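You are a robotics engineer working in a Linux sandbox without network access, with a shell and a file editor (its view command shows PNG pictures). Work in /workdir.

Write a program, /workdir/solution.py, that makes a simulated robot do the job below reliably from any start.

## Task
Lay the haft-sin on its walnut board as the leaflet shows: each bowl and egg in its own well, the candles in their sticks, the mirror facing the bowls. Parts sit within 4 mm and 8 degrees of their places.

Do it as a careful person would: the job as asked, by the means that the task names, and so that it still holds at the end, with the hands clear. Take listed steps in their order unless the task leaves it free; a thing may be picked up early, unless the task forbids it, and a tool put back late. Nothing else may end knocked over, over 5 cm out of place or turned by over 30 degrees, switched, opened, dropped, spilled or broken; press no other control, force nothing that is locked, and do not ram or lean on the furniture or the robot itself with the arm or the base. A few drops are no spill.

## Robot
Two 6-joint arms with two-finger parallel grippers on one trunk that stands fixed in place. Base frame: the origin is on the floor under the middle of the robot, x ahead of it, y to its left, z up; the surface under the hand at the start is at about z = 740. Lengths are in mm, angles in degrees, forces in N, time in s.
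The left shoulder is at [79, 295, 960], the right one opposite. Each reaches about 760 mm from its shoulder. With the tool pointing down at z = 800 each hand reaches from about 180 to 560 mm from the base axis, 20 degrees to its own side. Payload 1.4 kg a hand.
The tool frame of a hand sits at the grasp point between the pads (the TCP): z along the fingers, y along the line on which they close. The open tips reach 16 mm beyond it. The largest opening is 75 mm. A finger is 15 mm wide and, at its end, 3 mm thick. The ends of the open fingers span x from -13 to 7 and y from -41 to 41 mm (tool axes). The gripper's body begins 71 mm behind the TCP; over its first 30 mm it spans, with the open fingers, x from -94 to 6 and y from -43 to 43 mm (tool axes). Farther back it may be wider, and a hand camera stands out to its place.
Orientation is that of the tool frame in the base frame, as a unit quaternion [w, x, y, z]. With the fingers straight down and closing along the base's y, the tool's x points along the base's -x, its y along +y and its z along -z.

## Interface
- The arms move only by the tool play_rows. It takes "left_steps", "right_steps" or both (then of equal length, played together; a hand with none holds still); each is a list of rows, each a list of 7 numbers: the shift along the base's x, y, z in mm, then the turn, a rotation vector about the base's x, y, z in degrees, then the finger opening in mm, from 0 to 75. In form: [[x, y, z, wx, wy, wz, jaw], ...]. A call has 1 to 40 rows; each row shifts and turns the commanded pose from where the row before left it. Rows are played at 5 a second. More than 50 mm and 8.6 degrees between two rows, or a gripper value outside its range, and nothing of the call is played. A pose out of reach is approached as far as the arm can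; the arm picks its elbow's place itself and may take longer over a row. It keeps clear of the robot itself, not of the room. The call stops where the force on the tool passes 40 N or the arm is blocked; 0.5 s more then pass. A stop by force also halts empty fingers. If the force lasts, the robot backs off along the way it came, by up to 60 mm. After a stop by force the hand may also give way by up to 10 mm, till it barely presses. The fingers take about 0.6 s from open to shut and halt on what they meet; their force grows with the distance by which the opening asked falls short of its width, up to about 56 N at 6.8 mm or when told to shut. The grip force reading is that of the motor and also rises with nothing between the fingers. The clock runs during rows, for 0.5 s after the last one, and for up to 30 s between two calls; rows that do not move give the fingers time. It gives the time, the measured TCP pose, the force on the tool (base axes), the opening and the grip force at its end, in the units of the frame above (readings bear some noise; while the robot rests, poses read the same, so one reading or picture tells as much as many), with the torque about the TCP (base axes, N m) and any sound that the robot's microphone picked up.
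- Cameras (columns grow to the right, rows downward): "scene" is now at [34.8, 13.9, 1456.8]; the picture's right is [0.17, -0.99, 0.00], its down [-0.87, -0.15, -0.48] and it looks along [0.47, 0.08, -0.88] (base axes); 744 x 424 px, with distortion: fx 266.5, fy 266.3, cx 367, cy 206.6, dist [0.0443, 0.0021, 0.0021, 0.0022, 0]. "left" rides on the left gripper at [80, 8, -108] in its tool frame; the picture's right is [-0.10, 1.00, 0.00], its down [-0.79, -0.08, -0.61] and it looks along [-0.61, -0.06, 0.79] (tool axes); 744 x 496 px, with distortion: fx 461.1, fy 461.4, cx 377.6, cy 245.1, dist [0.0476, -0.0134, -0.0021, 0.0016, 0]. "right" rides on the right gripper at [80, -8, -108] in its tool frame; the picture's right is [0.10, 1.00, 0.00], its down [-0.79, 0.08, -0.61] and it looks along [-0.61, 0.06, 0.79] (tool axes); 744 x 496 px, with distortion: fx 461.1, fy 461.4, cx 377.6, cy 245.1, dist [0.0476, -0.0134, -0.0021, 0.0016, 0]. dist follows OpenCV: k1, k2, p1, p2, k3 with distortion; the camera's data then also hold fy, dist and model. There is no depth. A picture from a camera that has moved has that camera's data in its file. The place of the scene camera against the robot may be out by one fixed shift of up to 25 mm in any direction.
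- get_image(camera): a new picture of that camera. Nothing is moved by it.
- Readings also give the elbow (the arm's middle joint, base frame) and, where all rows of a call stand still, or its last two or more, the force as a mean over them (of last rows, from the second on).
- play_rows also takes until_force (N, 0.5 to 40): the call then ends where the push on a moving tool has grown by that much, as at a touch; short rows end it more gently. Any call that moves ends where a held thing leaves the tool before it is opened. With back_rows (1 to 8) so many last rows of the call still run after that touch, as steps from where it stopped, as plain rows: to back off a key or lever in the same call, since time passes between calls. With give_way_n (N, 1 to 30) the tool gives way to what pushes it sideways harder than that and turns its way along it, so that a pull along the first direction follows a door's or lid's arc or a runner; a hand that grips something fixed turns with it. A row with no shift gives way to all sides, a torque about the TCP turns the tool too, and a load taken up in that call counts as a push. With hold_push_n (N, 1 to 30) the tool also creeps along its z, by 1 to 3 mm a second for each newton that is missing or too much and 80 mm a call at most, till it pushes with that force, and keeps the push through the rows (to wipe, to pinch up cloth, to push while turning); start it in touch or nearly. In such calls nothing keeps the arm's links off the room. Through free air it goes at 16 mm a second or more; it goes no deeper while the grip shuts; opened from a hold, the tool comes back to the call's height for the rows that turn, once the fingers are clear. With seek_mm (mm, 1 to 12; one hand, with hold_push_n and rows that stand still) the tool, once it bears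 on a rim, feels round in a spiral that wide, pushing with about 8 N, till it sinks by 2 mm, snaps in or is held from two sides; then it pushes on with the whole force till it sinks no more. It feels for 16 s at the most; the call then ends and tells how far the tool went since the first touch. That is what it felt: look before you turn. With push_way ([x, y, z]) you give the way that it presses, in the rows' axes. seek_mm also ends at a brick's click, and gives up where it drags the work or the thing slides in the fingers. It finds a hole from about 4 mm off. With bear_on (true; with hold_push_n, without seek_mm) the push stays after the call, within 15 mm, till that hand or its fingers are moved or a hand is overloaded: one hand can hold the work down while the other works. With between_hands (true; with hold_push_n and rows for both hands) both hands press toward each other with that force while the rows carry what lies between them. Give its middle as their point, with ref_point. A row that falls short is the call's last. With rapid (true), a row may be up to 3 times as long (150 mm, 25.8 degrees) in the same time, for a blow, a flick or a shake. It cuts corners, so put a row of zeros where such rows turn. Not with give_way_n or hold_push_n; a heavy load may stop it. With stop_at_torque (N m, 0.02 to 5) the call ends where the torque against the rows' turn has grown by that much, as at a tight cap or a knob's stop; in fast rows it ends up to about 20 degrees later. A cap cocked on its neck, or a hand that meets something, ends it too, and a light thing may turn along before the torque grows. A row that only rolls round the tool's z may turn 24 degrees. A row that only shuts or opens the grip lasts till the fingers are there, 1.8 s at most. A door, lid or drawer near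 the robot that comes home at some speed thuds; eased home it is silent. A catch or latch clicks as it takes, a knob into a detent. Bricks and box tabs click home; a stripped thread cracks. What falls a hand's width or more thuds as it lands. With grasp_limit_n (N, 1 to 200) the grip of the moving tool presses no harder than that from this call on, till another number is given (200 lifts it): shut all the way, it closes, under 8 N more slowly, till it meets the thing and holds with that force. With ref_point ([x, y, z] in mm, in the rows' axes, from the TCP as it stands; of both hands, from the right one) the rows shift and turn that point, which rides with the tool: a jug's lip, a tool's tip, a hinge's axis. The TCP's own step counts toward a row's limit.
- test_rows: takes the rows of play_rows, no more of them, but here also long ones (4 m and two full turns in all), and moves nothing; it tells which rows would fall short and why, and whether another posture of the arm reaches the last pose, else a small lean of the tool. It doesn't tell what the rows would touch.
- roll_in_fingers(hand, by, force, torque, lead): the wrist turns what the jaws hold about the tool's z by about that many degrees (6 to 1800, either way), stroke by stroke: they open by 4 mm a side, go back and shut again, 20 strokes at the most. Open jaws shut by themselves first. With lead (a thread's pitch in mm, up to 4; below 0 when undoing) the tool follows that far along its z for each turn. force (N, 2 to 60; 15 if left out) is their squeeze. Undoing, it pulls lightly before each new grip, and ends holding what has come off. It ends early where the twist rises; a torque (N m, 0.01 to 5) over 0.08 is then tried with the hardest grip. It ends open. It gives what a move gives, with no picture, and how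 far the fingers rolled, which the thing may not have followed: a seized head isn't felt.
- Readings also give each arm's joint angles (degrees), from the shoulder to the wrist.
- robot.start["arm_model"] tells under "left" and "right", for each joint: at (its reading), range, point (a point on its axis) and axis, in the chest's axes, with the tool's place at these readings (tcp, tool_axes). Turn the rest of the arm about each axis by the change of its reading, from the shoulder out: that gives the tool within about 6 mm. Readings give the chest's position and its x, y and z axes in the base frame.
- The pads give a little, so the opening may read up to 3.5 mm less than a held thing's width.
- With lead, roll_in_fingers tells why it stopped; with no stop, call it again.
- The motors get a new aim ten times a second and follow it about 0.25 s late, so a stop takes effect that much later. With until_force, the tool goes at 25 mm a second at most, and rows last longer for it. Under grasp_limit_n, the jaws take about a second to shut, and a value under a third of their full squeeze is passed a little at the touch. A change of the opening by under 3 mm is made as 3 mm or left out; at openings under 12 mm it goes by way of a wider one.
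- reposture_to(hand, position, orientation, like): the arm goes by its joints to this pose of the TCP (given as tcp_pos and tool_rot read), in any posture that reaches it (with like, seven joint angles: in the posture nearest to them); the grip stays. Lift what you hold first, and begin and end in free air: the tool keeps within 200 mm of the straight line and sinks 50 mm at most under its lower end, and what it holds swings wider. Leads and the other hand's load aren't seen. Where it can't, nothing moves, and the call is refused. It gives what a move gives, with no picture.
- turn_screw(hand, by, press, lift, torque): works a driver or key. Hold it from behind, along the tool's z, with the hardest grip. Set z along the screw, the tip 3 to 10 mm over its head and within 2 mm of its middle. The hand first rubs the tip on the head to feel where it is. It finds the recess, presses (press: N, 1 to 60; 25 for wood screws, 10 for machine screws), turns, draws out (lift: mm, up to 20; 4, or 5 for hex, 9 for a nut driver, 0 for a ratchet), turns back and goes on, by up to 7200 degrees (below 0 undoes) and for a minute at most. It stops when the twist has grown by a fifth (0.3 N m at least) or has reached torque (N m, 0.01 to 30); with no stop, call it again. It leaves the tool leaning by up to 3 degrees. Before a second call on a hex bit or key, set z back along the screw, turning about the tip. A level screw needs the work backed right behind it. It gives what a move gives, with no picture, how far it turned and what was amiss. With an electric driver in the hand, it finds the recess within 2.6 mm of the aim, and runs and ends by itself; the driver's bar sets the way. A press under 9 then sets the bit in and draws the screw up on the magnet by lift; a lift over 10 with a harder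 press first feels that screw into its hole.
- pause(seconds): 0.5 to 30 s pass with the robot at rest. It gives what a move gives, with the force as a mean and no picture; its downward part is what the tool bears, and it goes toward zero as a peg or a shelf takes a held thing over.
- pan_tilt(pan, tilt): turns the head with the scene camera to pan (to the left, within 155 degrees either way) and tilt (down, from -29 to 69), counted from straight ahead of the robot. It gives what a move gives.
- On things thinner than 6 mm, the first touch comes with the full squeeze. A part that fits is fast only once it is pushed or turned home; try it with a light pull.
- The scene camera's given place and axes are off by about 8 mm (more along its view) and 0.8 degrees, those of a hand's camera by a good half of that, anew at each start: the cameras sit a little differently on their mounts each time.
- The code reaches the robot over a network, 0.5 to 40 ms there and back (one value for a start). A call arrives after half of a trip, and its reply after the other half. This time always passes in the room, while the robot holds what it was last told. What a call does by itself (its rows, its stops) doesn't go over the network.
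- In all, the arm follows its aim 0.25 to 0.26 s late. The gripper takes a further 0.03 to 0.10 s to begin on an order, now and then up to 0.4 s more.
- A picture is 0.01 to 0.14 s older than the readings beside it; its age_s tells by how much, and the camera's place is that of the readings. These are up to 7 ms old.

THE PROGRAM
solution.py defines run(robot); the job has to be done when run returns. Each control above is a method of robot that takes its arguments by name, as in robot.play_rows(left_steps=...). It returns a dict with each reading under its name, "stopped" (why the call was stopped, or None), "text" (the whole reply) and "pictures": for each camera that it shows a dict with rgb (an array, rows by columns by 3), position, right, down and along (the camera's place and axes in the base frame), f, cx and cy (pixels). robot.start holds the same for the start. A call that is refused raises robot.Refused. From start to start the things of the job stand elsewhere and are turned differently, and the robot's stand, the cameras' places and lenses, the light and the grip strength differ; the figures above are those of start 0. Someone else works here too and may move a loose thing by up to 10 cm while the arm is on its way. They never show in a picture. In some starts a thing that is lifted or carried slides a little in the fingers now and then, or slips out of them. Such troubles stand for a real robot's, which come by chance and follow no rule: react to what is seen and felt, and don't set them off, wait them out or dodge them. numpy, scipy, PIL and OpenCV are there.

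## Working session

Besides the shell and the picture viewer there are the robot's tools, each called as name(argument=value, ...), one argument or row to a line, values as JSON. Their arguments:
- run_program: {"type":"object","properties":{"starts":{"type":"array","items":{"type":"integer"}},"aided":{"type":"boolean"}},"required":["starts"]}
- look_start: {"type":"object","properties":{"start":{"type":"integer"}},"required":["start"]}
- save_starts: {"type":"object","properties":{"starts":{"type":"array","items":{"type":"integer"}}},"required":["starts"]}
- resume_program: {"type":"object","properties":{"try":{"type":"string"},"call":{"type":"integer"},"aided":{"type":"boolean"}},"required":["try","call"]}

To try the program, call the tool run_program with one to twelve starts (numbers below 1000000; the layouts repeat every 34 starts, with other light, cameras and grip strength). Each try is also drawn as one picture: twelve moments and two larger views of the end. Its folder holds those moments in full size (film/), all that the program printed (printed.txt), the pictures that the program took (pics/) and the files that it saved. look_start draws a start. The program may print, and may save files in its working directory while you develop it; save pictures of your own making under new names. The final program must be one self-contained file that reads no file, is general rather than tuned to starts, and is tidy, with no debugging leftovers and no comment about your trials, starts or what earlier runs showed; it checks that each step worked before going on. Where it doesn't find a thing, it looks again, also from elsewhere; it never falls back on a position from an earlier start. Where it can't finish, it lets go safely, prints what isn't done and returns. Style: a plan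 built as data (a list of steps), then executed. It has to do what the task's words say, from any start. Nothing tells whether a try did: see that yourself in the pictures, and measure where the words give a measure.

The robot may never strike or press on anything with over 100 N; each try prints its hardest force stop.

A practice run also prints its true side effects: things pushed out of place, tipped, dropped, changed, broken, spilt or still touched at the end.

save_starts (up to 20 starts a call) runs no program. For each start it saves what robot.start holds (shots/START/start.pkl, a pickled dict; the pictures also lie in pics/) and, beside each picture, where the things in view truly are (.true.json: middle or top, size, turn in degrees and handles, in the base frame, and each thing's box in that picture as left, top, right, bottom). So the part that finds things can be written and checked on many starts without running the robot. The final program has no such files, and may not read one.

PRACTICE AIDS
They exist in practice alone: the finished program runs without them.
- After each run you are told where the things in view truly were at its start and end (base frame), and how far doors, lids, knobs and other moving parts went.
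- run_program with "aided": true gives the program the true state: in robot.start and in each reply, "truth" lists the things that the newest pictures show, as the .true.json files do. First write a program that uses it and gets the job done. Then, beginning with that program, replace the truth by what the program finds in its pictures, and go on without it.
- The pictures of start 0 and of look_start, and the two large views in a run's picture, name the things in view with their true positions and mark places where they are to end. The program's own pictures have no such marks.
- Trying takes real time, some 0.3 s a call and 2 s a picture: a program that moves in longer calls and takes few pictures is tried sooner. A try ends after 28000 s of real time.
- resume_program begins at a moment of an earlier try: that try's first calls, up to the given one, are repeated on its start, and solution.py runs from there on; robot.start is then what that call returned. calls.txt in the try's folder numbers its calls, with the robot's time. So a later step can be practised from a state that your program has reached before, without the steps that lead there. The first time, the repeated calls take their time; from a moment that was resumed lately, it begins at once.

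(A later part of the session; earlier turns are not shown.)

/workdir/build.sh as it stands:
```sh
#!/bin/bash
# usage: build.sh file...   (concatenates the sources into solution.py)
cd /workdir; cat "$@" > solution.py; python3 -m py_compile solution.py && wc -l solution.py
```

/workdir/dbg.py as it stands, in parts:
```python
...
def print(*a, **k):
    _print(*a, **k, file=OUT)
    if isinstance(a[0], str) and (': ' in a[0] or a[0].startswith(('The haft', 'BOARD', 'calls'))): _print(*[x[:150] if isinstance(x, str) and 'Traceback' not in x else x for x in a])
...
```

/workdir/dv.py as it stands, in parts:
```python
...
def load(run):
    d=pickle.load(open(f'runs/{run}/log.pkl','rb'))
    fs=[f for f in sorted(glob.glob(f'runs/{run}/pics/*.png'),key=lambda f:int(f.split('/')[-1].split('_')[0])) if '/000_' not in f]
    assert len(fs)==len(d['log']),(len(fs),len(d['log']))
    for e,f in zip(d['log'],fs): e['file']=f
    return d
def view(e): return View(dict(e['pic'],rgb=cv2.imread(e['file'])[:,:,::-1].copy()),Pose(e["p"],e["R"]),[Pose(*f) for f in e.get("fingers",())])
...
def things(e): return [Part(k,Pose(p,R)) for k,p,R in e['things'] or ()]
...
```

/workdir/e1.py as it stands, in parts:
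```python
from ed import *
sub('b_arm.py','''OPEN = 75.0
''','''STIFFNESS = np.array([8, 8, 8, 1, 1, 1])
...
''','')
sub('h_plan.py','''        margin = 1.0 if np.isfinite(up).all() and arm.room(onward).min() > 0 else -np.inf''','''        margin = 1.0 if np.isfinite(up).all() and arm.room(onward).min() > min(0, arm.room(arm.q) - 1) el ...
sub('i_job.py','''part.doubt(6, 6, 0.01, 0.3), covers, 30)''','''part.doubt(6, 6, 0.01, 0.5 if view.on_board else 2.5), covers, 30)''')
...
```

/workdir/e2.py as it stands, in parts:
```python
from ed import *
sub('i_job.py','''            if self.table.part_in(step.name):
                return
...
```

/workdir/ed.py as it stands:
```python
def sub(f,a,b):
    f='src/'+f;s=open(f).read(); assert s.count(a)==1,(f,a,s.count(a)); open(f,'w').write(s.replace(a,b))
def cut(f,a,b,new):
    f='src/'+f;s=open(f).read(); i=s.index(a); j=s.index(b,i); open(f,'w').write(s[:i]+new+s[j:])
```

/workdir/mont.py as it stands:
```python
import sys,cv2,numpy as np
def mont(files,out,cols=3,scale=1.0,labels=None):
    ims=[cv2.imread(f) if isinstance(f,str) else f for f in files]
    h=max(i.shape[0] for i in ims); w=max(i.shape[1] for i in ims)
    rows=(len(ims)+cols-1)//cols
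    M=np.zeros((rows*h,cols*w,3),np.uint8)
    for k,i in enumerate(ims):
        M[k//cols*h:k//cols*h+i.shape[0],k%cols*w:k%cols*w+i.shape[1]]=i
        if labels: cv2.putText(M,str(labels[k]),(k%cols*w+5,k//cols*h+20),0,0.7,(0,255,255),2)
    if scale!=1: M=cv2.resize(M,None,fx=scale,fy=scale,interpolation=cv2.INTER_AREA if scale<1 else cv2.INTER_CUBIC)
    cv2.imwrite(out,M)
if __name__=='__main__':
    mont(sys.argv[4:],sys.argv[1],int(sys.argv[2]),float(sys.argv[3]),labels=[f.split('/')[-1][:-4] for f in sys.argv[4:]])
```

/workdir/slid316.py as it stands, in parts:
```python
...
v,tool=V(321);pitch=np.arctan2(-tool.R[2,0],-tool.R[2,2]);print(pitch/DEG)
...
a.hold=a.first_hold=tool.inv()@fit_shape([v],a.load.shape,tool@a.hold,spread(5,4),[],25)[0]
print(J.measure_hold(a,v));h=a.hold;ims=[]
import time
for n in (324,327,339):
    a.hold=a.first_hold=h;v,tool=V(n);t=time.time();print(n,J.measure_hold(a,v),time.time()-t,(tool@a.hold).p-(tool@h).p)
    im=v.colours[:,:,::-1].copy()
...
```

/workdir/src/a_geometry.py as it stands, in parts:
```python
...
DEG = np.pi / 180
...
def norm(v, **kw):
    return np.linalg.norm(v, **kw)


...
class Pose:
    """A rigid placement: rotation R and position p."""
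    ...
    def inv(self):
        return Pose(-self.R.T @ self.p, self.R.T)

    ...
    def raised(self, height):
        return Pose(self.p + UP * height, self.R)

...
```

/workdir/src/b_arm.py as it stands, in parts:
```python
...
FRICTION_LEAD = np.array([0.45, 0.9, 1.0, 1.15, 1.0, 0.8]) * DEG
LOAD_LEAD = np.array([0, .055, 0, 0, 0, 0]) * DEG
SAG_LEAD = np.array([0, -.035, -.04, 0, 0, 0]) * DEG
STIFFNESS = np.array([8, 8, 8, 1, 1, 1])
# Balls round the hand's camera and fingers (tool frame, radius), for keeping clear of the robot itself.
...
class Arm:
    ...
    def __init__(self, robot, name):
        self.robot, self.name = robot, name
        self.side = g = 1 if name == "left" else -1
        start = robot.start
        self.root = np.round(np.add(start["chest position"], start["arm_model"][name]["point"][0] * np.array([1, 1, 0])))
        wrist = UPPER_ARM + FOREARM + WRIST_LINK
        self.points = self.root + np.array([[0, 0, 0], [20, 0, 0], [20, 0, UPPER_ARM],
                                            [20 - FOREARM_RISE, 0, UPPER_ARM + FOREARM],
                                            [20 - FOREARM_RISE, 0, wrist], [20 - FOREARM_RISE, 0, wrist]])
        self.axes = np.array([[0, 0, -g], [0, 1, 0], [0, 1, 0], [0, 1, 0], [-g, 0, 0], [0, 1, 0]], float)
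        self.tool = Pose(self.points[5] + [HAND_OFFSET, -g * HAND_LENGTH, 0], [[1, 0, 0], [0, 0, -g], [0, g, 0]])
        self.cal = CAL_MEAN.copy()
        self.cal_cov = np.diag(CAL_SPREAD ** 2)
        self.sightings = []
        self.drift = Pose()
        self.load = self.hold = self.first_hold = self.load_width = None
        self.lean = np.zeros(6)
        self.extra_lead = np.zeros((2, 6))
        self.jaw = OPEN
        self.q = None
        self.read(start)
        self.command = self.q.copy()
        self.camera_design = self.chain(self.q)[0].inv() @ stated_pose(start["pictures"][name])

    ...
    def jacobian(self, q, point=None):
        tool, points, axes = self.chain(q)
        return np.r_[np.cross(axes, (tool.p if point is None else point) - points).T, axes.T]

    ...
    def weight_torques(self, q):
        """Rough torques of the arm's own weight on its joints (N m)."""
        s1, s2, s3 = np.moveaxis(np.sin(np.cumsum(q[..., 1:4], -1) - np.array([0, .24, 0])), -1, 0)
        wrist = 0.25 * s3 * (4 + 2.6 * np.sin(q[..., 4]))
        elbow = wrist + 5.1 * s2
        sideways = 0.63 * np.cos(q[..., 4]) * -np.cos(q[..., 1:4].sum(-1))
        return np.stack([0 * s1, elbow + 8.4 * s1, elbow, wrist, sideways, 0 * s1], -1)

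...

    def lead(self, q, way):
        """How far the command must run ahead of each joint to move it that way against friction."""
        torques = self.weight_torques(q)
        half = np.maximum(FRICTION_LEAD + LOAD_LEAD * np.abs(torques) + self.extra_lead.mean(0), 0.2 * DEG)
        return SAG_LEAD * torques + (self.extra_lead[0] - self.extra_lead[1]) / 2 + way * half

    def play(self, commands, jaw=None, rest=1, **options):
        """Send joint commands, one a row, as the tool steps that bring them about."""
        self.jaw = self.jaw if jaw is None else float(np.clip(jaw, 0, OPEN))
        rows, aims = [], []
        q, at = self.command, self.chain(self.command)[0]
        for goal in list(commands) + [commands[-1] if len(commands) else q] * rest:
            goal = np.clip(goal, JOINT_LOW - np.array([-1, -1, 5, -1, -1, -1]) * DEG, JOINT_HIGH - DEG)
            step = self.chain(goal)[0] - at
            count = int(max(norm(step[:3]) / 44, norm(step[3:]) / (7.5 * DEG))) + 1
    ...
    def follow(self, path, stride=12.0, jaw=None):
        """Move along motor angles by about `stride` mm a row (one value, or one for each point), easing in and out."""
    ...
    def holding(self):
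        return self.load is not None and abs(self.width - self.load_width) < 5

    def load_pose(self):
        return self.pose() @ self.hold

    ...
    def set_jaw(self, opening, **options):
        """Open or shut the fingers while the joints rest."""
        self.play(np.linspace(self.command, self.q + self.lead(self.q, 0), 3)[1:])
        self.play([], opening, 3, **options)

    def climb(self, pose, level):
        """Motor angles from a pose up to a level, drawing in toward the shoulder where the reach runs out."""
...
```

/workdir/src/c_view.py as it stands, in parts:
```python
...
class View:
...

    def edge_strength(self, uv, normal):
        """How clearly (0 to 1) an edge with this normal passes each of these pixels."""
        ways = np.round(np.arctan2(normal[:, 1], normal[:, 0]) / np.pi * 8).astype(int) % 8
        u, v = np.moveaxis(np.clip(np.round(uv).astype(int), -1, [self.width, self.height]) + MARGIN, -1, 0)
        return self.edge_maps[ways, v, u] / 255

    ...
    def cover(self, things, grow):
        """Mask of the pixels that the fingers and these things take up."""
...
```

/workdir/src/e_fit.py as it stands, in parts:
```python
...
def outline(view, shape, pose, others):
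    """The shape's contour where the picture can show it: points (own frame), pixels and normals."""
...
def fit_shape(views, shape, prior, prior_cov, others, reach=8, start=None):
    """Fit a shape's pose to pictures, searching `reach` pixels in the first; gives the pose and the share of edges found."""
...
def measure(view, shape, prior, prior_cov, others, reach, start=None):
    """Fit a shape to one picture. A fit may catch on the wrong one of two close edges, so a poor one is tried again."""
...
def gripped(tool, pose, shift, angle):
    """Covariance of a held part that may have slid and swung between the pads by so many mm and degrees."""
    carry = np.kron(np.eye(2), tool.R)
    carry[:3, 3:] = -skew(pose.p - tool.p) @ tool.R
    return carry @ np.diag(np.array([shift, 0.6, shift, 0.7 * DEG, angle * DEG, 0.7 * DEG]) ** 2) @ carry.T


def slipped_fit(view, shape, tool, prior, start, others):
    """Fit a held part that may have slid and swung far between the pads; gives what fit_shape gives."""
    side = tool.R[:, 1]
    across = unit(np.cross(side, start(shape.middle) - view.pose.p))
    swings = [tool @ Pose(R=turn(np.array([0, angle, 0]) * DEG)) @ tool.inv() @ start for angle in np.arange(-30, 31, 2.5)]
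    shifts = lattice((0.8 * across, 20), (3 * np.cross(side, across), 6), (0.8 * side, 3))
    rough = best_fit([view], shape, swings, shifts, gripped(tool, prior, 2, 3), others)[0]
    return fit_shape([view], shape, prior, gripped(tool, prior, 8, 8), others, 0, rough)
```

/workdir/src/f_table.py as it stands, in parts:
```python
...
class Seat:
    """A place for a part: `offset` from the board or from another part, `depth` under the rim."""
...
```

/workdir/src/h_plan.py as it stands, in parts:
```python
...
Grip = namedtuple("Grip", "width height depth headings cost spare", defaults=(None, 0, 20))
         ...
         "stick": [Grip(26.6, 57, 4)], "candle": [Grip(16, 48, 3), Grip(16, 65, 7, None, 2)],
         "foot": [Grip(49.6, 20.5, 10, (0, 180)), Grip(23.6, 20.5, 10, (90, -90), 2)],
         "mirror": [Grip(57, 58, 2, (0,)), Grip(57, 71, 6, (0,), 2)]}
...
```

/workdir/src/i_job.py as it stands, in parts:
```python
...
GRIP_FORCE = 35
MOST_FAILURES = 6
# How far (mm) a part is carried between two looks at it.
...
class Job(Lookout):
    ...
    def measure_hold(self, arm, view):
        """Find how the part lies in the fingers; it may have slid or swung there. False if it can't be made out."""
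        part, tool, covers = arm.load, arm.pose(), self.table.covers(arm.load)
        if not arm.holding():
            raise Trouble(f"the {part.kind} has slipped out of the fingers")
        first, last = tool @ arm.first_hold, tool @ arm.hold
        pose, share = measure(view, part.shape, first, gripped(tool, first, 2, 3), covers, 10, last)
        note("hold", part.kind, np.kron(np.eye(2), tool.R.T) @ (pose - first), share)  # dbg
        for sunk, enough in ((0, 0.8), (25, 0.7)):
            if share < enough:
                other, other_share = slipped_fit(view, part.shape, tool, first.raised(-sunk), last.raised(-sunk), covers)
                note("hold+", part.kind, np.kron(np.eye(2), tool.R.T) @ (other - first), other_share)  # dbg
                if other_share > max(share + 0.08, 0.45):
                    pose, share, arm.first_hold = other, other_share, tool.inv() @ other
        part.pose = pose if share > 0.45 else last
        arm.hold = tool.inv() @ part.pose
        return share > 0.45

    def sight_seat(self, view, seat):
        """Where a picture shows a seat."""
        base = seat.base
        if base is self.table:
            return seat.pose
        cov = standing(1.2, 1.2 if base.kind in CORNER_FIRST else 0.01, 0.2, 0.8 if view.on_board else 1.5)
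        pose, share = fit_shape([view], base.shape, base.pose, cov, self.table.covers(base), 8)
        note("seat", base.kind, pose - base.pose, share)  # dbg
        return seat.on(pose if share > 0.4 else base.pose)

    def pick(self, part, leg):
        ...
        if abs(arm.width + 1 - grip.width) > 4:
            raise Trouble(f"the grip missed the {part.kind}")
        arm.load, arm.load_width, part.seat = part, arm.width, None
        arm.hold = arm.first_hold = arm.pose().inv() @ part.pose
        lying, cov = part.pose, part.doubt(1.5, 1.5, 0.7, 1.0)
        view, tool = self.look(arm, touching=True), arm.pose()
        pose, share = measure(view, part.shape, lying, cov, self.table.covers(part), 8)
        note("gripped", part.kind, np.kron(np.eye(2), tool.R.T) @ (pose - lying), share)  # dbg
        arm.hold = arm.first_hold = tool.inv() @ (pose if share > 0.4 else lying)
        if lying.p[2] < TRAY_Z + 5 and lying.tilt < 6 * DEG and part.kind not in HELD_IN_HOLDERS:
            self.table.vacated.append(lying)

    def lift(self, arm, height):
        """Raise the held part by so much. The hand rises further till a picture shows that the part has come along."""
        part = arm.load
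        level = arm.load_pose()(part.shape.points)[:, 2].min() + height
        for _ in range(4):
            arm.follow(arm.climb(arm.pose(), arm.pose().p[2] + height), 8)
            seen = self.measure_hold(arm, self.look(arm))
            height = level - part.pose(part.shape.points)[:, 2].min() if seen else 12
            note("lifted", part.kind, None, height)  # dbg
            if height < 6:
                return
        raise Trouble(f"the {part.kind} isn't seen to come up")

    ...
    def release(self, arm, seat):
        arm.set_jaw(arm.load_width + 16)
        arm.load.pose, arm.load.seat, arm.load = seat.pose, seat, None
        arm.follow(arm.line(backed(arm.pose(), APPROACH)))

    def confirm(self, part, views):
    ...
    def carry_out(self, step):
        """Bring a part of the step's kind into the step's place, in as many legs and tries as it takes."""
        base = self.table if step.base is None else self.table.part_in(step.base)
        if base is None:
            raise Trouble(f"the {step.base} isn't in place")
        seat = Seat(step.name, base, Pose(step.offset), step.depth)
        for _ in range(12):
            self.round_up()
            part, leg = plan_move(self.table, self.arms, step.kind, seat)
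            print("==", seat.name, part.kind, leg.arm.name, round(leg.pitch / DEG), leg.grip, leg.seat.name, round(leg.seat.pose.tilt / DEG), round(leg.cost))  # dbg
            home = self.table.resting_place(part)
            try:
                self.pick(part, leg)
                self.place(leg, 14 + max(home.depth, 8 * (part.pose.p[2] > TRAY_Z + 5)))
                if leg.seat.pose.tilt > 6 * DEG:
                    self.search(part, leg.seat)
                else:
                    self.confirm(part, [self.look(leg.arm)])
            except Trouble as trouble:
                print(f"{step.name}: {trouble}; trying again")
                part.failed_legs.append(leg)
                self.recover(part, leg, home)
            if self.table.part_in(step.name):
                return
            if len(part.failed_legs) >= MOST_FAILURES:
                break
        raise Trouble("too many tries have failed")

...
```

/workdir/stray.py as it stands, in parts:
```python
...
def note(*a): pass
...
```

```bash
cd /workdir && export OMP_NUM_THREADS=1 && cat > same.py <<'E'
from dv import *
import re
def grad(v):
    s=cv2.GaussianBlur(np.float32(v.colours),(0,0),1.0)
    g=np.concatenate([cv2.Sobel(s,cv2.CV_32F,*d)/8 for d in((1,0),(0,1))],-1)
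    return g/np.sqrt((g*g).sum(-1,keepdims=True)+9)
rows=[]
for run in sys.argv[1:]:
    L=load(run)['log'];ev={};pic=None
    for l in open(f'runs/{run}/log.txt'):
        if l.startswith('#'): pic=int(l.split()[0][1:])
        if l.startswith(('hold','gripped')):
            n=[float(x) for x in re.findall(r'-?\d+\.\d*',l)];ev.setdefault(pic,[]).append(n)
    prev=None
    for i,e in enumerate(L):
        if e['load'] is None or i not in ev: 
            if e['load'] is None: prev=None
            continue
        v=view(e);T=things(e);part=T[e['load']];g=grad(v)
        if prev is not None:
            fingers=v.cover([],3);v2=copy(v);v2.fingers=[]
            m=(v2.cover([part],0)>0)&(fingers==0)
            m&=prev[1]
            a,b=g[m],prev[0][m];c=(a*b).sum()/np.sqrt((a*a).sum()*(b*b).sum()+1e-9)
            best=max(ev[i],key=lambda n:n[-1])
            rows.append((run,i,part.kind,e['tag'].split()[0],c,m.sum(),ev[i][0],best))
        fingers=v.cover([],3);v2=copy(v);v2.fingers=[]
        prev=(g,(v2.cover([part],0)>0)&(fingers==0))
pickle.dump(rows,open(f'v/same_{sys.argv[1]}.pkl','wb'))
E
(python same.py 028_start319 028_start320 028_start322 028_start324 027_start316 &  python same.py 028_start325 028_start327 028_start329 024_start200 024_start198; wait)
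cat > t4.py <<'E'
import pickle,glob,numpy as np
R=[r for f in glob.glob('v/same_*.pkl') for r in pickle.load(open(f,'rb'))]
for k in sorted({r[2] for r in R}):
    print(k,len([r for r in R if r[2]==k]),np.percentile([r[4] for r in R if r[2]==k],[1,5,25,50,75]).round(2))
for r in sorted(R,key=lambda r:r[4]):
    b=r[7];acc=b[-1]>max(r[6][-1]+.08,.45) and (abs(b[0])+abs(b[2])>5 or abs(b[4])>5)
    if r[4]<.5 or acc: print(r[0][4:],r[1],r[2],r[3],round(float(r[4]),2),r[6][0],r[6][2],r[6][4],r[6][-1],'->',b[0],b[2],b[4],b[-1],'ACC'*acc)
E
python t4.py
```

```text
apple 79 [0.47 0.6  0.68 0.72 0.78]
candle 197 [0.41 0.5  0.63 0.73 0.82]
coins 106 [0.75 0.77 0.82 0.87 0.9 ]
foot 152 [0.33 0.4  0.7  0.81 0.89]
garlic 59 [0.57 0.76 0.82 0.86 0.9 ]
mirror 114 [0.11 0.13 0.27 0.39 0.55]
pink egg 154 [0.24 0.6  0.76 0.82 0.87]
samanu 110 [0.09 0.36 0.63 0.71 0.77]
senjed 135 [0.5  0.66 0.77 0.82 0.86]
sprouts 142 [0.21 0.34 0.68 0.75 0.82]
stick 264 [0.36 0.64 0.79 0.85 0.91]
sumac 90 [0.03 0.65 0.73 0.78 0.82]
yellow egg 80 [0.67 0.71 0.79 0.85 0.89]
start319 80 candle lift -0.03 0.0 -0.1 0.1 1.0 -> 0.0 -0.1 0.1 1.0 
start198 133 sumac aim -0.03 2.4 1.2 -0.4 0.57 -> 1.4 2.3 -2.8 0.79 
start200 84 sprouts aim 0.01 4.8 0.2 4.1 0.46 -> 2.5 3.4 -1.5 0.8 ACC
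start198 68 mirror standoff 0.02 0.2 -0.2 -0.3 0.81 -> 0.2 -0.2 -0.3 0.81 
start329 178 pink egg lift 0.02 0.1 0.1 -0.9 0.93 -> 0.1 0.1 -0.9 0.93 
start324 206 samanu carry 0.02 2.0 2.8 -1.0 0.77 -> 2.0 2.8 -1.0 0.77 
start200 130 sumac aim 0.03 -3.3 0.5 -3.9 0.28 -> 4.1 14.6 0.6 0.79 ACC
start200 78 apple aim 0.08 4.4 1.2 3.1 0.49 -> 3.0 4.6 -1.5 0.84 ACC
start320 139 samanu carry 0.09 1.2 -1.6 -1.6 0.3 -> 3.6 2.9 -2.4 0.74 ACC
start198 65 mirror aim 0.11 0.4 -0.1 -0.0 0.76 -> 0.4 -0.1 -0.0 0.76 
start198 66 mirror aim 0.11 0.2 -0.2 -0.5 0.78 -> 0.2 -0.2 -0.5 0.78 
start322 123 mirror aim 0.12 -0.1 -0.0 0.1 0.87 -> -0.1 -0.0 0.1 0.87 
start322 126 mirror standoff 0.12 0.1 -0.3 0.4 0.85 -> 0.1 -0.3 0.4 0.85 
start327 108 mirror lift 0.13 0.0 -0.1 0.1 0.9 -> 0.0 -0.1 0.1 0.9 
start200 70 mirror aim 0.13 0.2 -0.6 0.7 0.83 -> 0.2 -0.6 0.7 0.83 
start324 202 samanu carry 0.14 0.8 -1.0 0.1 0.79 -> 0.8 -1.0 0.1 0.79 
start200 69 mirror aim 0.15 -0.3 0.2 -0.4 0.81 -> -0.3 0.2 -0.4 0.81 
start320 101 mirror aim 0.16 0.0 0.2 0.1 0.86 -> 0.0 0.2 0.1 0.86 
start325 155 foot aim 0.16 -0.8 0.8 -2.4 0.81 -> -0.8 0.8 -2.4 0.81 
start329 116 mirror lift 0.16 0.2 -0.4 0.5 0.84 -> 0.2 -0.4 0.5 0.84 
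start316 113 mirror aim 0.17 -0.2 0.2 -0.1 0.9 -> -0.2 0.2 -0.1 0.9 
start324 47 stick lift 0.17 4.0 1.4 0.3 0.66 -> 3.2 3.3 -1.3 0.78 ACC
start316 115 mirror standoff 0.17 -0.4 0.2 -0.4 0.92 -> -0.4 0.2 -0.4 0.92 
start316 105 mirror carry 0.18 -0.4 0.2 -0.6 0.58 -> 2.8 6.2 -0.5 0.89 ACC
start322 114 mirror lift 0.18 -0.3 0.1 -0.3 0.84 -> -0.3 0.1 -0.3 0.84 
start322 121 mirror carry 0.18 0.4 -0.4 1.0 0.86 -> 0.4 -0.4 1.0 0.86 
start200 74 mirror standoff 0.19 -0.1 -1.0 0.4 0.8 -> -0.1 -1.0 0.4 0.8 
start325 92 stick aim 0.2 -0.1 -0.8 0.4 0.81 -> -0.1 -0.8 0.4 0.81 
start319 164 sprouts aim 0.2 1.5 0.1 1.0 0.22 -> 7.6 0.9 5.0 0.4 
start320 100 mirror aim 0.2 0.3 -0.1 0.5 0.87 -> 0.3 -0.1 0.5 0.87 
start324 201 samanu carry 0.2 0.1 -0.0 0.1 0.76 -> 0.1 -0.0 0.1 0.76 
start316 112 mirror aim 0.21 0.0 0.1 0.2 0.93 -> 0.0 0.1 0.2 0.93 
start319 134 mirror aim 0.21 0.1 -0.1 0.2 0.92 -> 0.1 -0.1 0.2 0.92 
start322 124 mirror aim 0.21 -0.2 0.0 -0.1 0.85 -> -0.2 0.0 -0.1 0.85 
start322 117 mirror carry 0.21 -0.0 -0.1 0.1 0.85 -> -0.0 -0.1 0.1 0.85 
start320 92 mirror lift 0.21 0.6 -0.7 1.2 0.88 -> 0.6 -0.7 1.2 0.88 
start320 105 mirror standoff 0.22 0.3 -0.2 0.5 0.88 -> 0.3 -0.2 0.5 0.88 
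start316 103 mirror lift 0.22 -0.5 0.3 -0.7 0.84 -> -0.5 0.3 -0.7 0.84 
start319 169 sprouts carry 0.23 -3.5 -0.8 -1.1 0.28 -> -3.5 -0.8 -1.1 0.28 
start327 166 pink egg carry 0.23 3.2 -2.8 8.9 0.71 -> 3.4 -2.9 9.2 0.8 ACC
start316 106 mirror carry 0.24 -0.4 0.2 -0.6 0.86 -> -0.4 0.2 -0.6 0.86 
start316 111 mirror carry 0.24 -0.1 0.0 0.0 0.87 -> -0.1 0.0 0.0 0.87 
start327 165 pink egg carry 0.25 -1.3 0.7 -3.7 0.74 -> -4.8 3.5 -10.1 0.87 ACC
start319 135 mirror standoff 0.25 0.1 -0.2 0.3 0.97 -> 0.1 -0.2 0.3 0.97 
start319 119 mirror standoff 0.25 0.2 -0.2 0.3 0.91 -> 0.2 -0.2 0.3 0.91 
start320 96 mirror carry 0.27 -0.0 -0.0 0.1 0.83 -> -0.0 -0.0 0.1 0.83 
start319 111 mirror lift 0.27 0.1 -0.2 0.3 0.86 -> 0.1 -0.2 0.3 0.86 
start319 124 mirror lift 0.27 -0.1 0.1 -0.2 0.9 -> -0.1 0.1 -0.2 0.9 
start319 170 sprouts lift 0.28 -3.9 0.8 -1.3 0.28 -> -11.7 20.1 0.3 0.3 
start327 112 mirror carry 0.29 0.3 0.0 0.2 0.82 -> 0.3 0.0 0.2 0.82 
start200 91 samanu aim 0.29 1.2 -1.3 -0.4 0.71 -> 1.2 -1.3 -0.4 0.71 
start327 111 mirror carry 0.29 0.3 -0.2 0.4 0.83 -> 0.3 -0.2 0.4 0.83 
start329 119 mirror carry 0.29 0.4 -0.6 0.6 0.77 -> 0.4 -0.6 0.6 0.77 
start319 132 mirror carry 0.3 0.3 -0.3 0.6 0.93 -> 0.3 -0.3 0.6 0.93 
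start319 165 sprouts lift 0.3 -0.7 -0.8 1.0 0.3 -> -0.7 -0.8 1.0 0.3 
start320 99 mirror carry 0.3 0.2 -0.1 0.4 0.86 -> 0.2 -0.1 0.4 0.86 
start320 97 mirror carry 0.3 0.2 -0.2 0.4 0.85 -> 0.2 -0.2 0.4 0.85 
start320 95 mirror carry 0.3 0.1 -0.2 0.2 0.84 -> 0.1 -0.2 0.2 0.84 
start319 133 mirror aim 0.31 0.5 -0.4 1.0 0.93 -> 0.5 -0.4 1.0 0.93 
start324 149 mirror lift 0.31 0.1 -0.4 0.3 0.85 -> 0.1 -0.4 0.3 0.85 
start324 161 mirror lift 0.31 0.1 -0.4 0.3 0.88 -> 0.1 -0.4 0.3 0.88 
start329 179 pink egg lift 0.32 0.1 0.1 -1.0 0.91 -> 0.1 0.1 -1.0 0.91 
start327 67 foot carry 0.32 -0.0 -0.3 -0.8 0.86 -> -0.0 -0.3 -0.8 0.86 
start329 156 sprouts lift 0.32 -0.4 -0.0 -0.2 0.28 -> -0.4 -0.0 -0.2 0.28 
start329 126 mirror standoff 0.32 0.2 0.3 0.2 0.79 -> 0.2 0.3 0.2 0.79 
start322 115 mirror carry 0.32 -0.4 0.2 -0.6 0.81 -> -0.4 0.2 -0.6 0.81 
start324 165 mirror carry 0.33 0.1 -0.1 0.0 0.8 -> 0.1 -0.1 0.0 0.8 
start319 117 mirror aim 0.33 -0.1 0.1 -0.2 0.9 -> -0.1 0.1 -0.2 0.9 
start322 120 mirror carry 0.33 -0.9 0.7 -1.3 0.87 -> -0.9 0.7 -1.3 0.87 
start329 154 sprouts aim 0.34 2.3 -2.2 2.3 0.11 -> -7.0 -25.9 20.1 0.2 
start319 127 mirror carry 0.34 0.1 -0.2 0.1 0.9 -> 0.1 -0.2 0.1 0.9 
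start322 119 mirror carry 0.34 0.3 -0.2 0.4 0.81 -> 0.3 -0.2 0.4 0.81 
start329 157 sprouts lift 0.34 -0.1 -0.2 0.5 0.23 -> -5.9 -9.6 -3.3 0.29 
start316 110 mirror carry 0.34 -0.1 0.1 -0.1 0.9 -> -0.1 0.1 -0.1 0.9 
start329 155 sprouts lift 0.34 1.8 -0.2 0.9 0.35 -> 1.8 -0.2 0.9 0.35 
start320 53 foot carry 0.35 0.1 0.2 -0.7 0.94 -> 0.1 0.2 -0.7 0.94 
start324 79 foot carry 0.35 -0.2 -0.3 -0.8 0.89 -> -0.2 -0.3 -0.8 0.89 
start322 178 samanu standoff 0.35 0.5 -0.5 -0.3 0.61 -> -1.2 1.3 -0.8 0.64 
start319 131 mirror carry 0.35 -0.1 0.0 -0.1 0.9 -> -0.1 0.0 -0.1 0.9 
start319 171 sprouts lift 0.36 -0.4 -0.1 0.5 0.4 -> -0.4 -0.1 0.5 0.4 
start320 98 mirror carry 0.36 -1.0 0.9 -1.1 0.83 -> -1.0 0.9 -1.1 0.83 
start322 35 stick lift 0.36 -0.3 0.6 -0.1 0.88 -> -0.3 0.6 -0.1 0.88 
start322 39 stick carry 0.36 0.3 -0.2 2.1 0.55 -> -2.1 4.4 3.0 0.71 ACC
start319 128 mirror carry 0.36 0.1 -0.2 0.1 0.89 -> 0.1 -0.2 0.1 0.89 
start329 162 samanu lift 0.36 -0.3 0.3 0.1 0.75 -> -0.3 0.3 0.1 0.75 
start322 116 mirror carry 0.36 -0.1 -0.0 -0.1 0.83 -> -0.1 -0.0 -0.1 0.83 
start327 120 mirror standoff 0.36 0.9 -0.4 1.2 0.85 -> 0.9 -0.4 1.2 0.85 
start198 45 foot aim 0.37 -0.4 0.1 -0.7 0.88 -> -0.4 0.1 -0.7 0.88 
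start316 104 mirror carry 0.37 -0.4 0.2 -0.5 0.81 -> -0.4 0.2 -0.5 0.81 
start324 154 mirror aim 0.37 0.1 -0.4 0.3 0.86 -> 0.1 -0.4 0.3 0.86 
start319 61 foot lift 0.37 -0.3 0.2 -0.4 1.0 -> -0.3 0.2 -0.4 1.0 
start319 166 sprouts lift 0.38 0.3 -2.4 0.9 0.35 -> 0.3 -2.4 0.9 0.35 
start319 168 sprouts lift 0.38 -3.8 2.4 -2.6 0.3 -> 5.7 7.4 4.3 0.48 ACC
start319 172 sprouts lift 0.38 -4.0 0.2 -1.4 0.4 -> -4.0 0.2 -1.4 0.4 
start319 167 sprouts lift 0.38 -2.4 -0.7 -1.0 0.22 -> -21.6 -2.5 -20.1 0.27 
start322 118 mirror carry 0.39 -0.1 -0.1 0.1 0.78 -> -0.1 -0.1 0.1 0.78 
start319 173 sprouts lift 0.39 -1.4 -0.6 0.9 0.34 -> -3.6 5.8 1.4 0.38 
start329 180 pink egg lift 0.39 -0.2 0.4 -1.0 0.93 -> -0.2 0.4 -1.0 0.93 
start329 120 mirror carry 0.39 0.1 -0.1 0.2 0.83 -> 0.1 -0.1 0.2 0.83 
start200 55 candle aim 0.39 -0.1 0.4 -0.9 0.99 -> -0.1 0.4 -0.9 0.99 
start324 164 mirror carry 0.39 0.0 0.0 -0.1 0.86 -> 0.0 0.0 -0.1 0.86 
start327 117 mirror aim 0.39 0.1 0.6 -0.2 0.84 -> 0.1 0.6 -0.2 0.84 
start320 54 foot carry 0.39 0.0 0.5 -0.5 0.88 -> 0.0 0.5 -0.5 0.88 
start324 156 mirror standoff 0.39 1.1 -2.3 2.0 0.9 -> 1.1 -2.3 2.0 0.9 
start316 144 samanu lift 0.39 0.3 -0.1 0.1 0.65 -> 0.1 0.1 -0.0 0.66 
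start327 66 foot carry 0.39 -0.3 -0.0 -1.1 0.94 -> -0.3 -0.0 -1.1 0.94 
start325 329 garlic carry 0.39 0.5 2.3 -0.5 0.77 -> 0.5 2.3 -0.5 0.77 
start324 166 mirror carry 0.4 -0.1 0.1 -0.0 0.85 -> -0.1 0.1 -0.0 0.85 
start316 107 mirror carry 0.4 -0.2 0.1 -0.2 0.81 -> -0.2 0.1 -0.2 0.81 
start329 158 sprouts lift 0.4 1.8 -1.3 1.1 0.25 -> 10.6 -1.2 4.6 0.33 
start319 129 mirror carry 0.41 0.1 -0.1 0.2 0.9 -> 0.1 -0.1 0.2 0.9 
start316 57 foot carry 0.41 -0.1 -0.1 -0.4 0.86 -> -0.1 -0.1 -0.4 0.86 
start200 41 foot aim 0.41 -0.7 0.5 -1.5 0.81 -> -0.7 0.5 -1.5 0.81 
start325 164 candle lift 0.41 -0.6 1.0 -0.6 0.98 -> -0.6 1.0 -0.6 0.98 
start324 170 mirror aim 0.43 0.0 -0.2 0.2 0.85 -> 0.0 -0.2 0.2 0.85 
start329 123 mirror carry 0.43 0.0 0.6 -0.2 0.75 -> 0.0 0.6 -0.2 0.75 
start327 164 pink egg lift 0.43 -0.6 0.5 -0.8 0.89 -> -0.6 0.5 -0.8 0.89 
start327 115 mirror carry 0.44 0.2 0.5 -0.2 0.81 -> 0.2 0.5 -0.2 0.81 
start325 91 stick carry 0.44 -0.2 -0.7 0.0 0.74 -> -0.2 -0.7 0.0 0.74 
start329 77 foot carry 0.44 -0.4 0.0 -1.2 0.91 -> -0.4 0.0 -1.2 0.91 
start322 72 foot carry 0.44 0.4 -1.2 0.0 0.81 -> 0.4 -1.2 0.0 0.81 
start329 99 candle standoff 0.44 -0.2 0.1 -0.0 0.97 -> -0.2 0.1 -0.0 0.97 
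start329 76 foot carry 0.44 -0.3 -0.1 -0.9 0.93 -> -0.3 -0.1 -0.9 0.93 
start198 52 candle aim 0.45 -0.7 0.3 -1.1 0.95 -> -0.7 0.3 -1.1 0.95 
start320 94 mirror carry 0.45 -0.3 0.2 -0.4 0.83 -> -0.3 0.2 -0.4 0.83 
start329 125 mirror aim 0.46 0.1 0.4 0.1 0.8 -> 0.1 0.4 0.1 0.8 
start322 167 samanu lift 0.46 0.8 -0.7 0.2 0.68 -> 0.8 -0.7 0.2 0.68 
start324 171 mirror standoff 0.46 0.4 -0.8 0.9 0.81 -> 0.4 -0.8 0.9 0.81 
start322 71 foot carry 0.47 0.7 -1.5 0.1 0.88 -> 0.7 -1.5 0.1 0.88 
start319 130 mirror carry 0.47 0.2 -0.3 0.4 0.88 -> 0.2 -0.3 0.4 0.88 
start327 113 mirror carry 0.47 0.3 0.2 0.1 0.79 -> 0.3 0.2 0.1 0.79 
start316 172 pink egg standoff 0.47 1.1 -0.4 1.5 0.93 -> 1.1 -0.4 1.5 0.93 
start324 98 candle lift 0.47 -2.0 -3.2 -0.3 0.92 -> -2.0 -3.2 -0.3 0.92 
start327 116 mirror aim 0.47 0.3 0.3 0.1 0.85 -> 0.3 0.3 0.1 0.85 
start329 88 candle lift 0.47 -1.1 0.9 -1.3 1.0 -> -1.1 0.9 -1.3 1.0 
start324 155 mirror aim 0.48 0.1 -0.3 0.4 0.84 -> 0.1 -0.3 0.4 0.84 
start319 266 senjed carry 0.48 -0.3 1.8 1.3 0.68 -> -0.9 2.9 1.7 0.72 
start322 88 candle carry 0.48 1.1 -0.9 0.9 0.98 -> 1.1 -0.9 0.9 0.98 
start329 124 mirror aim 0.49 0.1 0.6 -0.2 0.77 -> 0.1 0.6 -0.2 0.77 
start200 62 candle aim 0.49 0.4 -0.2 0.3 1.0 -> 0.4 -0.2 0.3 1.0 
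start316 109 mirror carry 0.49 -0.1 0.2 -0.2 0.85 -> -0.1 0.2 -0.2 0.85 
start329 121 mirror carry 0.49 -0.1 0.6 -0.4 0.75 -> -0.1 0.6 -0.4 0.75 
start324 109 candle standoff 0.49 -2.6 -3.0 -0.0 1.0 -> -2.6 -3.0 -0.0 1.0 
start319 113 mirror lift 0.49 0.3 -0.3 0.5 0.88 -> 0.3 -0.3 0.5 0.88 
start319 246 senjed carry 0.49 0.7 -0.8 0.1 0.74 -> 0.7 -0.8 0.1 0.74 
start316 108 mirror lift 0.49 -0.3 0.2 -0.3 0.79 -> -0.3 0.2 -0.3 0.79 
start319 163 sprouts standoff 0.55 1.0 -3.4 -0.5 0.59 -> 36.0 7.3 18.6 0.97 ACC
start319 161 sprouts aim 0.68 1.0 -2.7 0.3 0.6 -> 1.3 -4.3 -1.1 0.68 ACC
start329 153 sprouts standoff 0.7 1.2 -1.5 -0.2 0.64 -> 44.8 7.0 33.4 0.79 ACC
start319 250 senjed carry 0.73 1.7 -3.2 -0.2 0.57 -> 1.7 -4.8 -2.2 0.72 ACC
start325 297 senjed aim 0.81 0.1 -0.5 -0.0 0.6 -> -1.4 4.9 2.7 0.78 ACC
start325 152 foot lift 0.86 -0.5 0.2 -1.6 0.77 -> 8.0 -3.3 22.3 0.88 ACC
start324 220 pink egg carry 0.87 -0.6 2.2 -0.8 0.6 -> -2.6 7.4 1.6 0.78 ACC
start198 89 sprouts standoff 0.99 -1.8 1.0 -1.0 0.76 -> 2.1 0.4 5.7 0.88 ACC
```

```bash
cd /workdir && export OMP_NUM_THREADS=1 && cp -r src src_bak7 && cat > e3.py <<'E'
from ed import *
# likeness
sub('c_view.py','''    def edge_strength(self, uv, normal):''','''    def grain(self):
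        """The ways in which the colours change at each pixel, faded where they hardly do."""
        smooth = cv2.GaussianBlur(np.float32(self.colours), (0, 0), 1.0)
        slopes = np.concatenate([cv2.Sobel(smooth, cv2.CV_32F, *d) / 8 for d in ((1, 0), (0, 1))], -1)
        return slopes / np.sqrt((slopes ** 2).sum(-1, keepdims=True) + 9)

    def likeness(self, other, thing):
        """How alike (up to 1) another picture is at the pixels where this one shows a thing."""
        shown = self.cover([thing], 0) > self.finger_mask
        a, b = self.grain()[shown], other.grain()[shown]
        return (a * b).sum() / (norm(a) * norm(b) + 1e-9)

    def edge_strength(self, uv, normal):''')
cut('e_fit.py','def slipped_fit(','    side = tool.R[:, 1]','''def slipped_fit(view, shape, tool, prior, last, sunk, others):
    """Fit a held part that may have slid and swung far between the pads, about `sunk` mm down from its last pose.

    Gives what fit_shape gives; a pose that hides much of the outline counts for less."""
    prior, start = prior.raised(-sunk), last.raised(-sunk)
''')
sub('e_fit.py','''    return fit_shape([view], shape, prior, gripped(tool, prior, 8, 8), others, 0, rough)
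''','''    pose, share = fit_shape([view], shape, prior, gripped(tool, prior, 8, 8), others, 0, rough)
    shown, expected = (len(outline(view, shape, p, others)[0]) for p in (pose, last))
    return pose, share * min(1, shown / (0.75 * expected + 1))
''')
cut('i_job.py','        first, last = tool @ arm.first_hold','    def sight_seat(','''        first = tool @ arm.first_hold
        part.pose = last = tool @ arm.hold
        unmoved = view.likeness(arm.hold_view, part) > 0.5
        pose, share = measure(view, part.shape, first, gripped(tool, first, 2, 3), covers, 10, last)
        note("hold", part.kind, np.kron(np.eye(2), tool.R.T) @ (pose - first), view.likeness(arm.hold_view, part), share)  # dbg
        for sunk, enough in () if unmoved else ((0, 0.8), (25, 0.7)):
            if share < enough:
                other, other_share = slipped_fit(view, part.shape, tool, first, last, sunk, covers)
                note("hold+", part.kind, np.kron(np.eye(2), tool.R.T) @ (other - first), other_share)  # dbg
                if other_share > max(share + 0.08, 0.45):
                    pose, share, arm.first_hold = other, other_share, tool.inv() @ other
        if share > 0.45:
            part.pose, arm.hold = pose, tool.inv() @ pose
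        if unmoved or share > 0.72:
            arm.hold_view = view
        return unmoved or share > 0.45

''')
sub('i_job.py','''        arm.hold = arm.first_hold = tool.inv() @ (pose if share > 0.4 else lying)
''','''        arm.hold = arm.first_hold = tool.inv() @ (pose if share > 0.4 else lying)
        arm.hold_view = view
''')
sub('b_arm.py','self.load = self.hold = self.first_hold = self.load_width = None','self.load = self.load_width = self.hold = self.first_hold = self.hold_view = None')
# weights
sub('b_arm.py','STIFFNESS = np.array([8, 8, 8, 1, 1, 1])','''# The joints' stiffness (N m a radian), and about how much the parts weigh (N).
STIFFNESS = np.array([80, 80, 80, 10, 10, 10])
WEIGHTS = {"foot": 1.9, "stick": 1.5, "coins": 1.3, "apple": 0.9, "garlic": 0.9, "mirror": 0.9, "sprouts": 0.6, "samanu": 0.6,
           "sumac": 0.6, "senjed": 0.6, "pink egg": 0.3, "yellow egg": 0.3, "candle": 0.1}''')
cut('b_arm.py','    def lead(self, q, way):','    def play(','''    def lead(self, q, way):
        """How far the command must run ahead of each joint to bear the load and to move that way against friction."""
        torques = self.weight_torques(q)
        half = np.maximum(FRICTION_LEAD + LOAD_LEAD * np.abs(torques) + self.extra_lead.mean(0), 0.2 * DEG)
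        burden = WEIGHTS[self.load.kind] * self.jacobian(q)[2] / 1000 / STIFFNESS if self.holding() else 0
        return burden + SAG_LEAD * torques + (self.extra_lead[0] - self.extra_lead[1]) / 2 + way * half

''')
sub('i_job.py','''        arm.set_jaw(arm.load_width + 16)
        arm.load.pose, arm.load.seat, arm.load = seat.pose, seat, None
''','''        arm.load.pose, arm.load.seat, arm.load = seat.pose, seat, None
        arm.set_jaw(arm.load_width + 16)
''')
# lift
sub('i_job.py','''        part = arm.load
        level = arm.load_pose()(part.shape.points)[:, 2].min() + height
        for _ in range(4):
            arm.follow(arm.climb(arm.pose(), arm.pose().p[2] + height), 8)
''','''        part, top = arm.load, arm.pose().p[2]
        level = arm.load_pose()(part.shape.points)[:, 2].min() + height
        for _ in range(4):
            top += height
            arm.follow(arm.climb(arm.pose(), max(top, arm.pose().p[2] + height)), 8)
''')
sub('h_plan.py','[Grip(49.6, 20.5, 10, (0, 180)), Grip(23.6, 20.5, 10, (90, -90), 2)]','[Grip(49.6, 22, 10, (0, 180)), Grip(23.6, 22, 10, (90, -90), 2)]')
# failures per step
sub('i_job.py','MOST_FAILURES = 6','MOST_FAILURES, MOST_LEGS = 8, 16')
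sub('i_job.py','''        seat = Seat(step.name, base, Pose(step.offset), step.depth)
        for _ in range(12):
''','''        seat, failures = Seat(step.name, base, Pose(step.offset), step.depth), 0
        for _ in range(MOST_LEGS):
''')
sub('i_job.py','''                part.failed_legs.append(leg)
''','''                part.failed_legs.append(leg)
                failures += 1
''')
sub('i_job.py','if len(part.failed_legs) >= MOST_FAILURES:','if failures == MOST_FAILURES:')
E
python e3.py && grep -n STIFFNESS src/*.py && sed -i 's/print(J.measure_hold(a,v));h=a.hold/a.hold_view=v;print(J.measure_hold(a,v));h=a.hold;v0=v/; s/a.hold=a.first_hold=h;v,tool=V(n)/a.hold=a.first_hold=h;a.hold_view=v0;v,tool=V(n)/' slid316.py && python slid316.py
```

```text
src/b_arm.py:12:STIFFNESS = np.array([80, 80, 80, 10, 10, 10])
src/b_arm.py:162:        burden = WEIGHTS[self.load.kind] * self.jacobian(q)[2] / 1000 / STIFFNESS if self.holding() else 0
src/b_arm.py:286:        return levers / STIFFNESS / (levers / STIFFNESS @ levers)
28.625715710626203
   hold mirror (array([ 0.  , -0.03, -0.05]), array([-0.13,  0.5 , -0.33])) 1.0 0.56
True
   hold mirror (array([ 4.83, -0.36,  0.41]), array([ 0.31,  3.19, -0.39])) 0.09 0.36
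   hold+ mirror (array([17.4 , -0.57, 14.2 ]), array([ 0.08, 15.24,  0.61])) 0.37
   hold+ mirror (array([13.97,  2.32, 38.79]), array([0.74, 1.27, 0.29])) 0.48
324 True 2.3887178897857666 [  2.63  -6.1  -40.76]
   hold mirror (array([-1.35, -0.68,  0.67]), array([ 0.53, -0.66, -0.26])) 0.16 0.29
   hold+ mirror (array([ 7.57, -1.25, 19.33]), array([-0.03,  8.15,  0.19])) 0.38
   hold+ mirror (array([20.45,  0.16, 28.94]), array([ 0.2 , -1.47,  0.76])) 0.78
327 True 2.444540023803711 [ -4.99   1.5  -35.05]
   hold mirror (array([ 4.24,  0.12, -1.36]), array([-0.03,  2.74, -0.37])) 0.08 0.28
   hold+ mirror (array([10.78, -0.23, 10.87]), array([ 0.31, -0.81,  0.04])) 0.49
   hold+ mirror (array([20.69,  0.04, 28.74]), array([ 0.44, -1.36,  0.92])) 0.82
339 True 2.3207287788391113 [ -6.36  -1.38 -34.81]
```

```bash
cd /workdir && ./build.sh src/*.py dbg.py
```

```text
2201 solution.py
```

run_program(
  starts=[325,319],
)

```text
start 325: the program ran to its end; ended at 1194 s after 904 calls; force stops 0; side effects: none; picture: runs/029_start325/film.png
truly, at the start (base frame, mm): walnut haft-sin board middle [504.0, 45.0, 751.0], turned -89.0 degrees; garlic bowl middle [418.0, 320.0, 772.0], turned -94.0 degrees; sumac bowl middle [508.0, 435.0, 764.0], turned -94.0 degrees; coin bowl middle [581.0, 308.0, 766.0], turned -94.0 degrees; oleaster bowl middle [424.0, 406.0, 768.0], turned -94.0 degrees; apple bowl middle [497.0, 279.0, 779.0], turned -94.0 degrees; sprout bowl middle [583.0, 401.0, 774.0], turned 154.0 degrees; pudding bowl middle [503.0, 357.0, 762.0], turned -94.0 degrees; pink painted egg ornament middle [452.0, -332.0, 776.0], turned -85.0 degrees; brass candlestick middle [519.0, -198.0, 778.0], turned -85.0 degrees; red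 candle middle [599.0, -190.0, 786.0], turned -85.0 degrees; yellow painted egg ornament middle [444.0, -232.0, 776.0], turned -85.0 degrees; brass candlestick middle [559.0, -363.0, 778.0], turned -92.0 degrees; red candle middle [612.0, -349.0, 786.0], turned -85.0 degrees; brass mirror foot middle [526.0, -276.0, 756.0], turned -85.0 degrees; arched mirror middle [618.0, -269.0, 801.0], turned -85.0 degrees
truly, at the end (base frame, mm): walnut haft-sin board middle [504.0, 45.0, 751.0], turned -89.0 degrees; garlic bowl middle [430.0, 164.0, 782.0], turned -139.0 degrees; sumac bowl middle [431.0, 84.0, 774.0], turned -150.0 degrees; coin bowl middle [433.0, 4.0, 776.0], turned -158.0 degrees; oleaster bowl middle [433.0, -75.0, 778.0], turned -156.0 degrees; apple bowl middle [507.0, 125.0, 789.0], turned -123.0 degrees; sprout bowl middle [507.0, 46.0, 784.0], turned 147.0 degrees; pudding bowl middle [509.0, -35.0, 772.0], turned -128.0 degrees; pink painted egg ornament middle [506.0, 188.0, 786.0], turned -59.0 degrees; brass candlestick middle [582.0, 158.0, 788.0], turned -53.0 degrees; red candle middle [582.0, 158.0, 849.0], turned -37.0 degrees; yellow painted egg ornament middle [511.0, -98.0, 786.0], turned -42.0 degrees; brass candlestick middle [583.0, -65.0, 788.0], turned -61.0 degrees; red candle middle [584.0, -65.0, 849.0], turned -56.0 degrees; brass mirror foot middle [586.0, 47.0, 766.0], turned -89.0 degrees; arched mirror middle [586.0, 48.0, 819.0], turned -89.0 degrees
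foot: the right arm was stopped: stopped in row 7 (right hand): the held thing left the tool; the commanded pose is now the measured one; trying again
coins: the left arm was stopped: stopped in row 5 (left hand): the held thing left the tool; the commanded pose is now the measured one; trying again
The haft-sin is laid.
calls 904 pics 267 time 1193.6 cpu 104

start 319: the program ran to its end; ended at 1078 s after 847 calls; force stops 0; side effects: none; picture: runs/029_start319/film.png
truly, at the start (base frame, mm): walnut haft-sin board middle [511.0, -60.0, 751.0], turned -90.0 degrees; garlic bowl middle [406.0, 224.0, 772.0], turned -94.0 degrees; sumac bowl middle [497.0, 338.0, 764.0], turned -94.0 degrees; coin bowl middle [570.0, 211.0, 766.0], turned -94.0 degrees; oleaster bowl middle [412.0, 309.0, 768.0], turned -94.0 degrees; apple bowl middle [485.0, 183.0, 779.0], turned -94.0 degrees; sprout bowl middle [601.0, 343.0, 774.0], turned -52.0 degrees; pudding bowl middle [491.0, 260.0, 762.0], turned -94.0 degrees; pink painted egg ornament middle [434.0, -425.0, 776.0], turned -89.0 degrees; brass candlestick middle [509.0, -295.0, 778.0], turned -89.0 degrees; red candle middle [589.0, -291.0, 786.0], turned -89.0 degrees; yellow painted egg ornament middle [431.0, -325.0, 776.0], turned -89.0 degrees; brass candlestick middle [513.0, -451.0, 778.0], turned -89.0 degrees; red candle middle [593.0, -451.0, 786.0], turned -89.0 degrees; brass mirror foot middle [507.0, -357.0, 756.0], turned 11.0 degrees; arched mirror middle [604.0, -371.0, 801.0], turned -89.0 degrees
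truly, at the end (base frame, mm): walnut haft-sin board middle [511.0, -60.0, 751.0], turned -90.0 degrees; garlic bowl middle [438.0, 60.0, 782.0], turned -122.0 degrees; sumac bowl middle [438.0, -19.0, 774.0], turned -138.0 degrees; coin bowl middle [439.0, -99.0, 776.0], turned -129.0 degrees; oleaster bowl middle [440.0, -180.0, 778.0], turned -144.0 degrees; apple bowl middle [514.0, 21.0, 789.0], turned -50.0 degrees; sprout bowl middle [515.0, -61.0, 784.0], turned -121.0 degrees; pudding bowl middle [516.0, -140.0, 772.0], turned -103.0 degrees; pink painted egg ornament middle [514.0, 83.0, 786.0], turned -3.0 degrees; brass candlestick middle [589.0, 53.0, 788.0], turned -57.0 degrees; red candle middle [590.0, 53.0, 849.0], turned -56.0 degrees; yellow painted egg ornament middle [515.0, -202.0, 786.0], turned -31.0 degrees; brass candlestick middle [589.0, -171.0, 788.0], turned -58.0 degrees; red candle middle [589.0, -171.0, 849.0], turned -68.0 degrees; brass mirror foot middle [594.0, -58.0, 766.0], turned 90.0 degrees; arched mirror middle [594.0, -58.0, 819.0], turned -90.0 degrees
sprouts: the sprouts isn't where it was; trying again
The haft-sin is laid.
calls 847 pics 252 time 1078.3 cpu 97
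```

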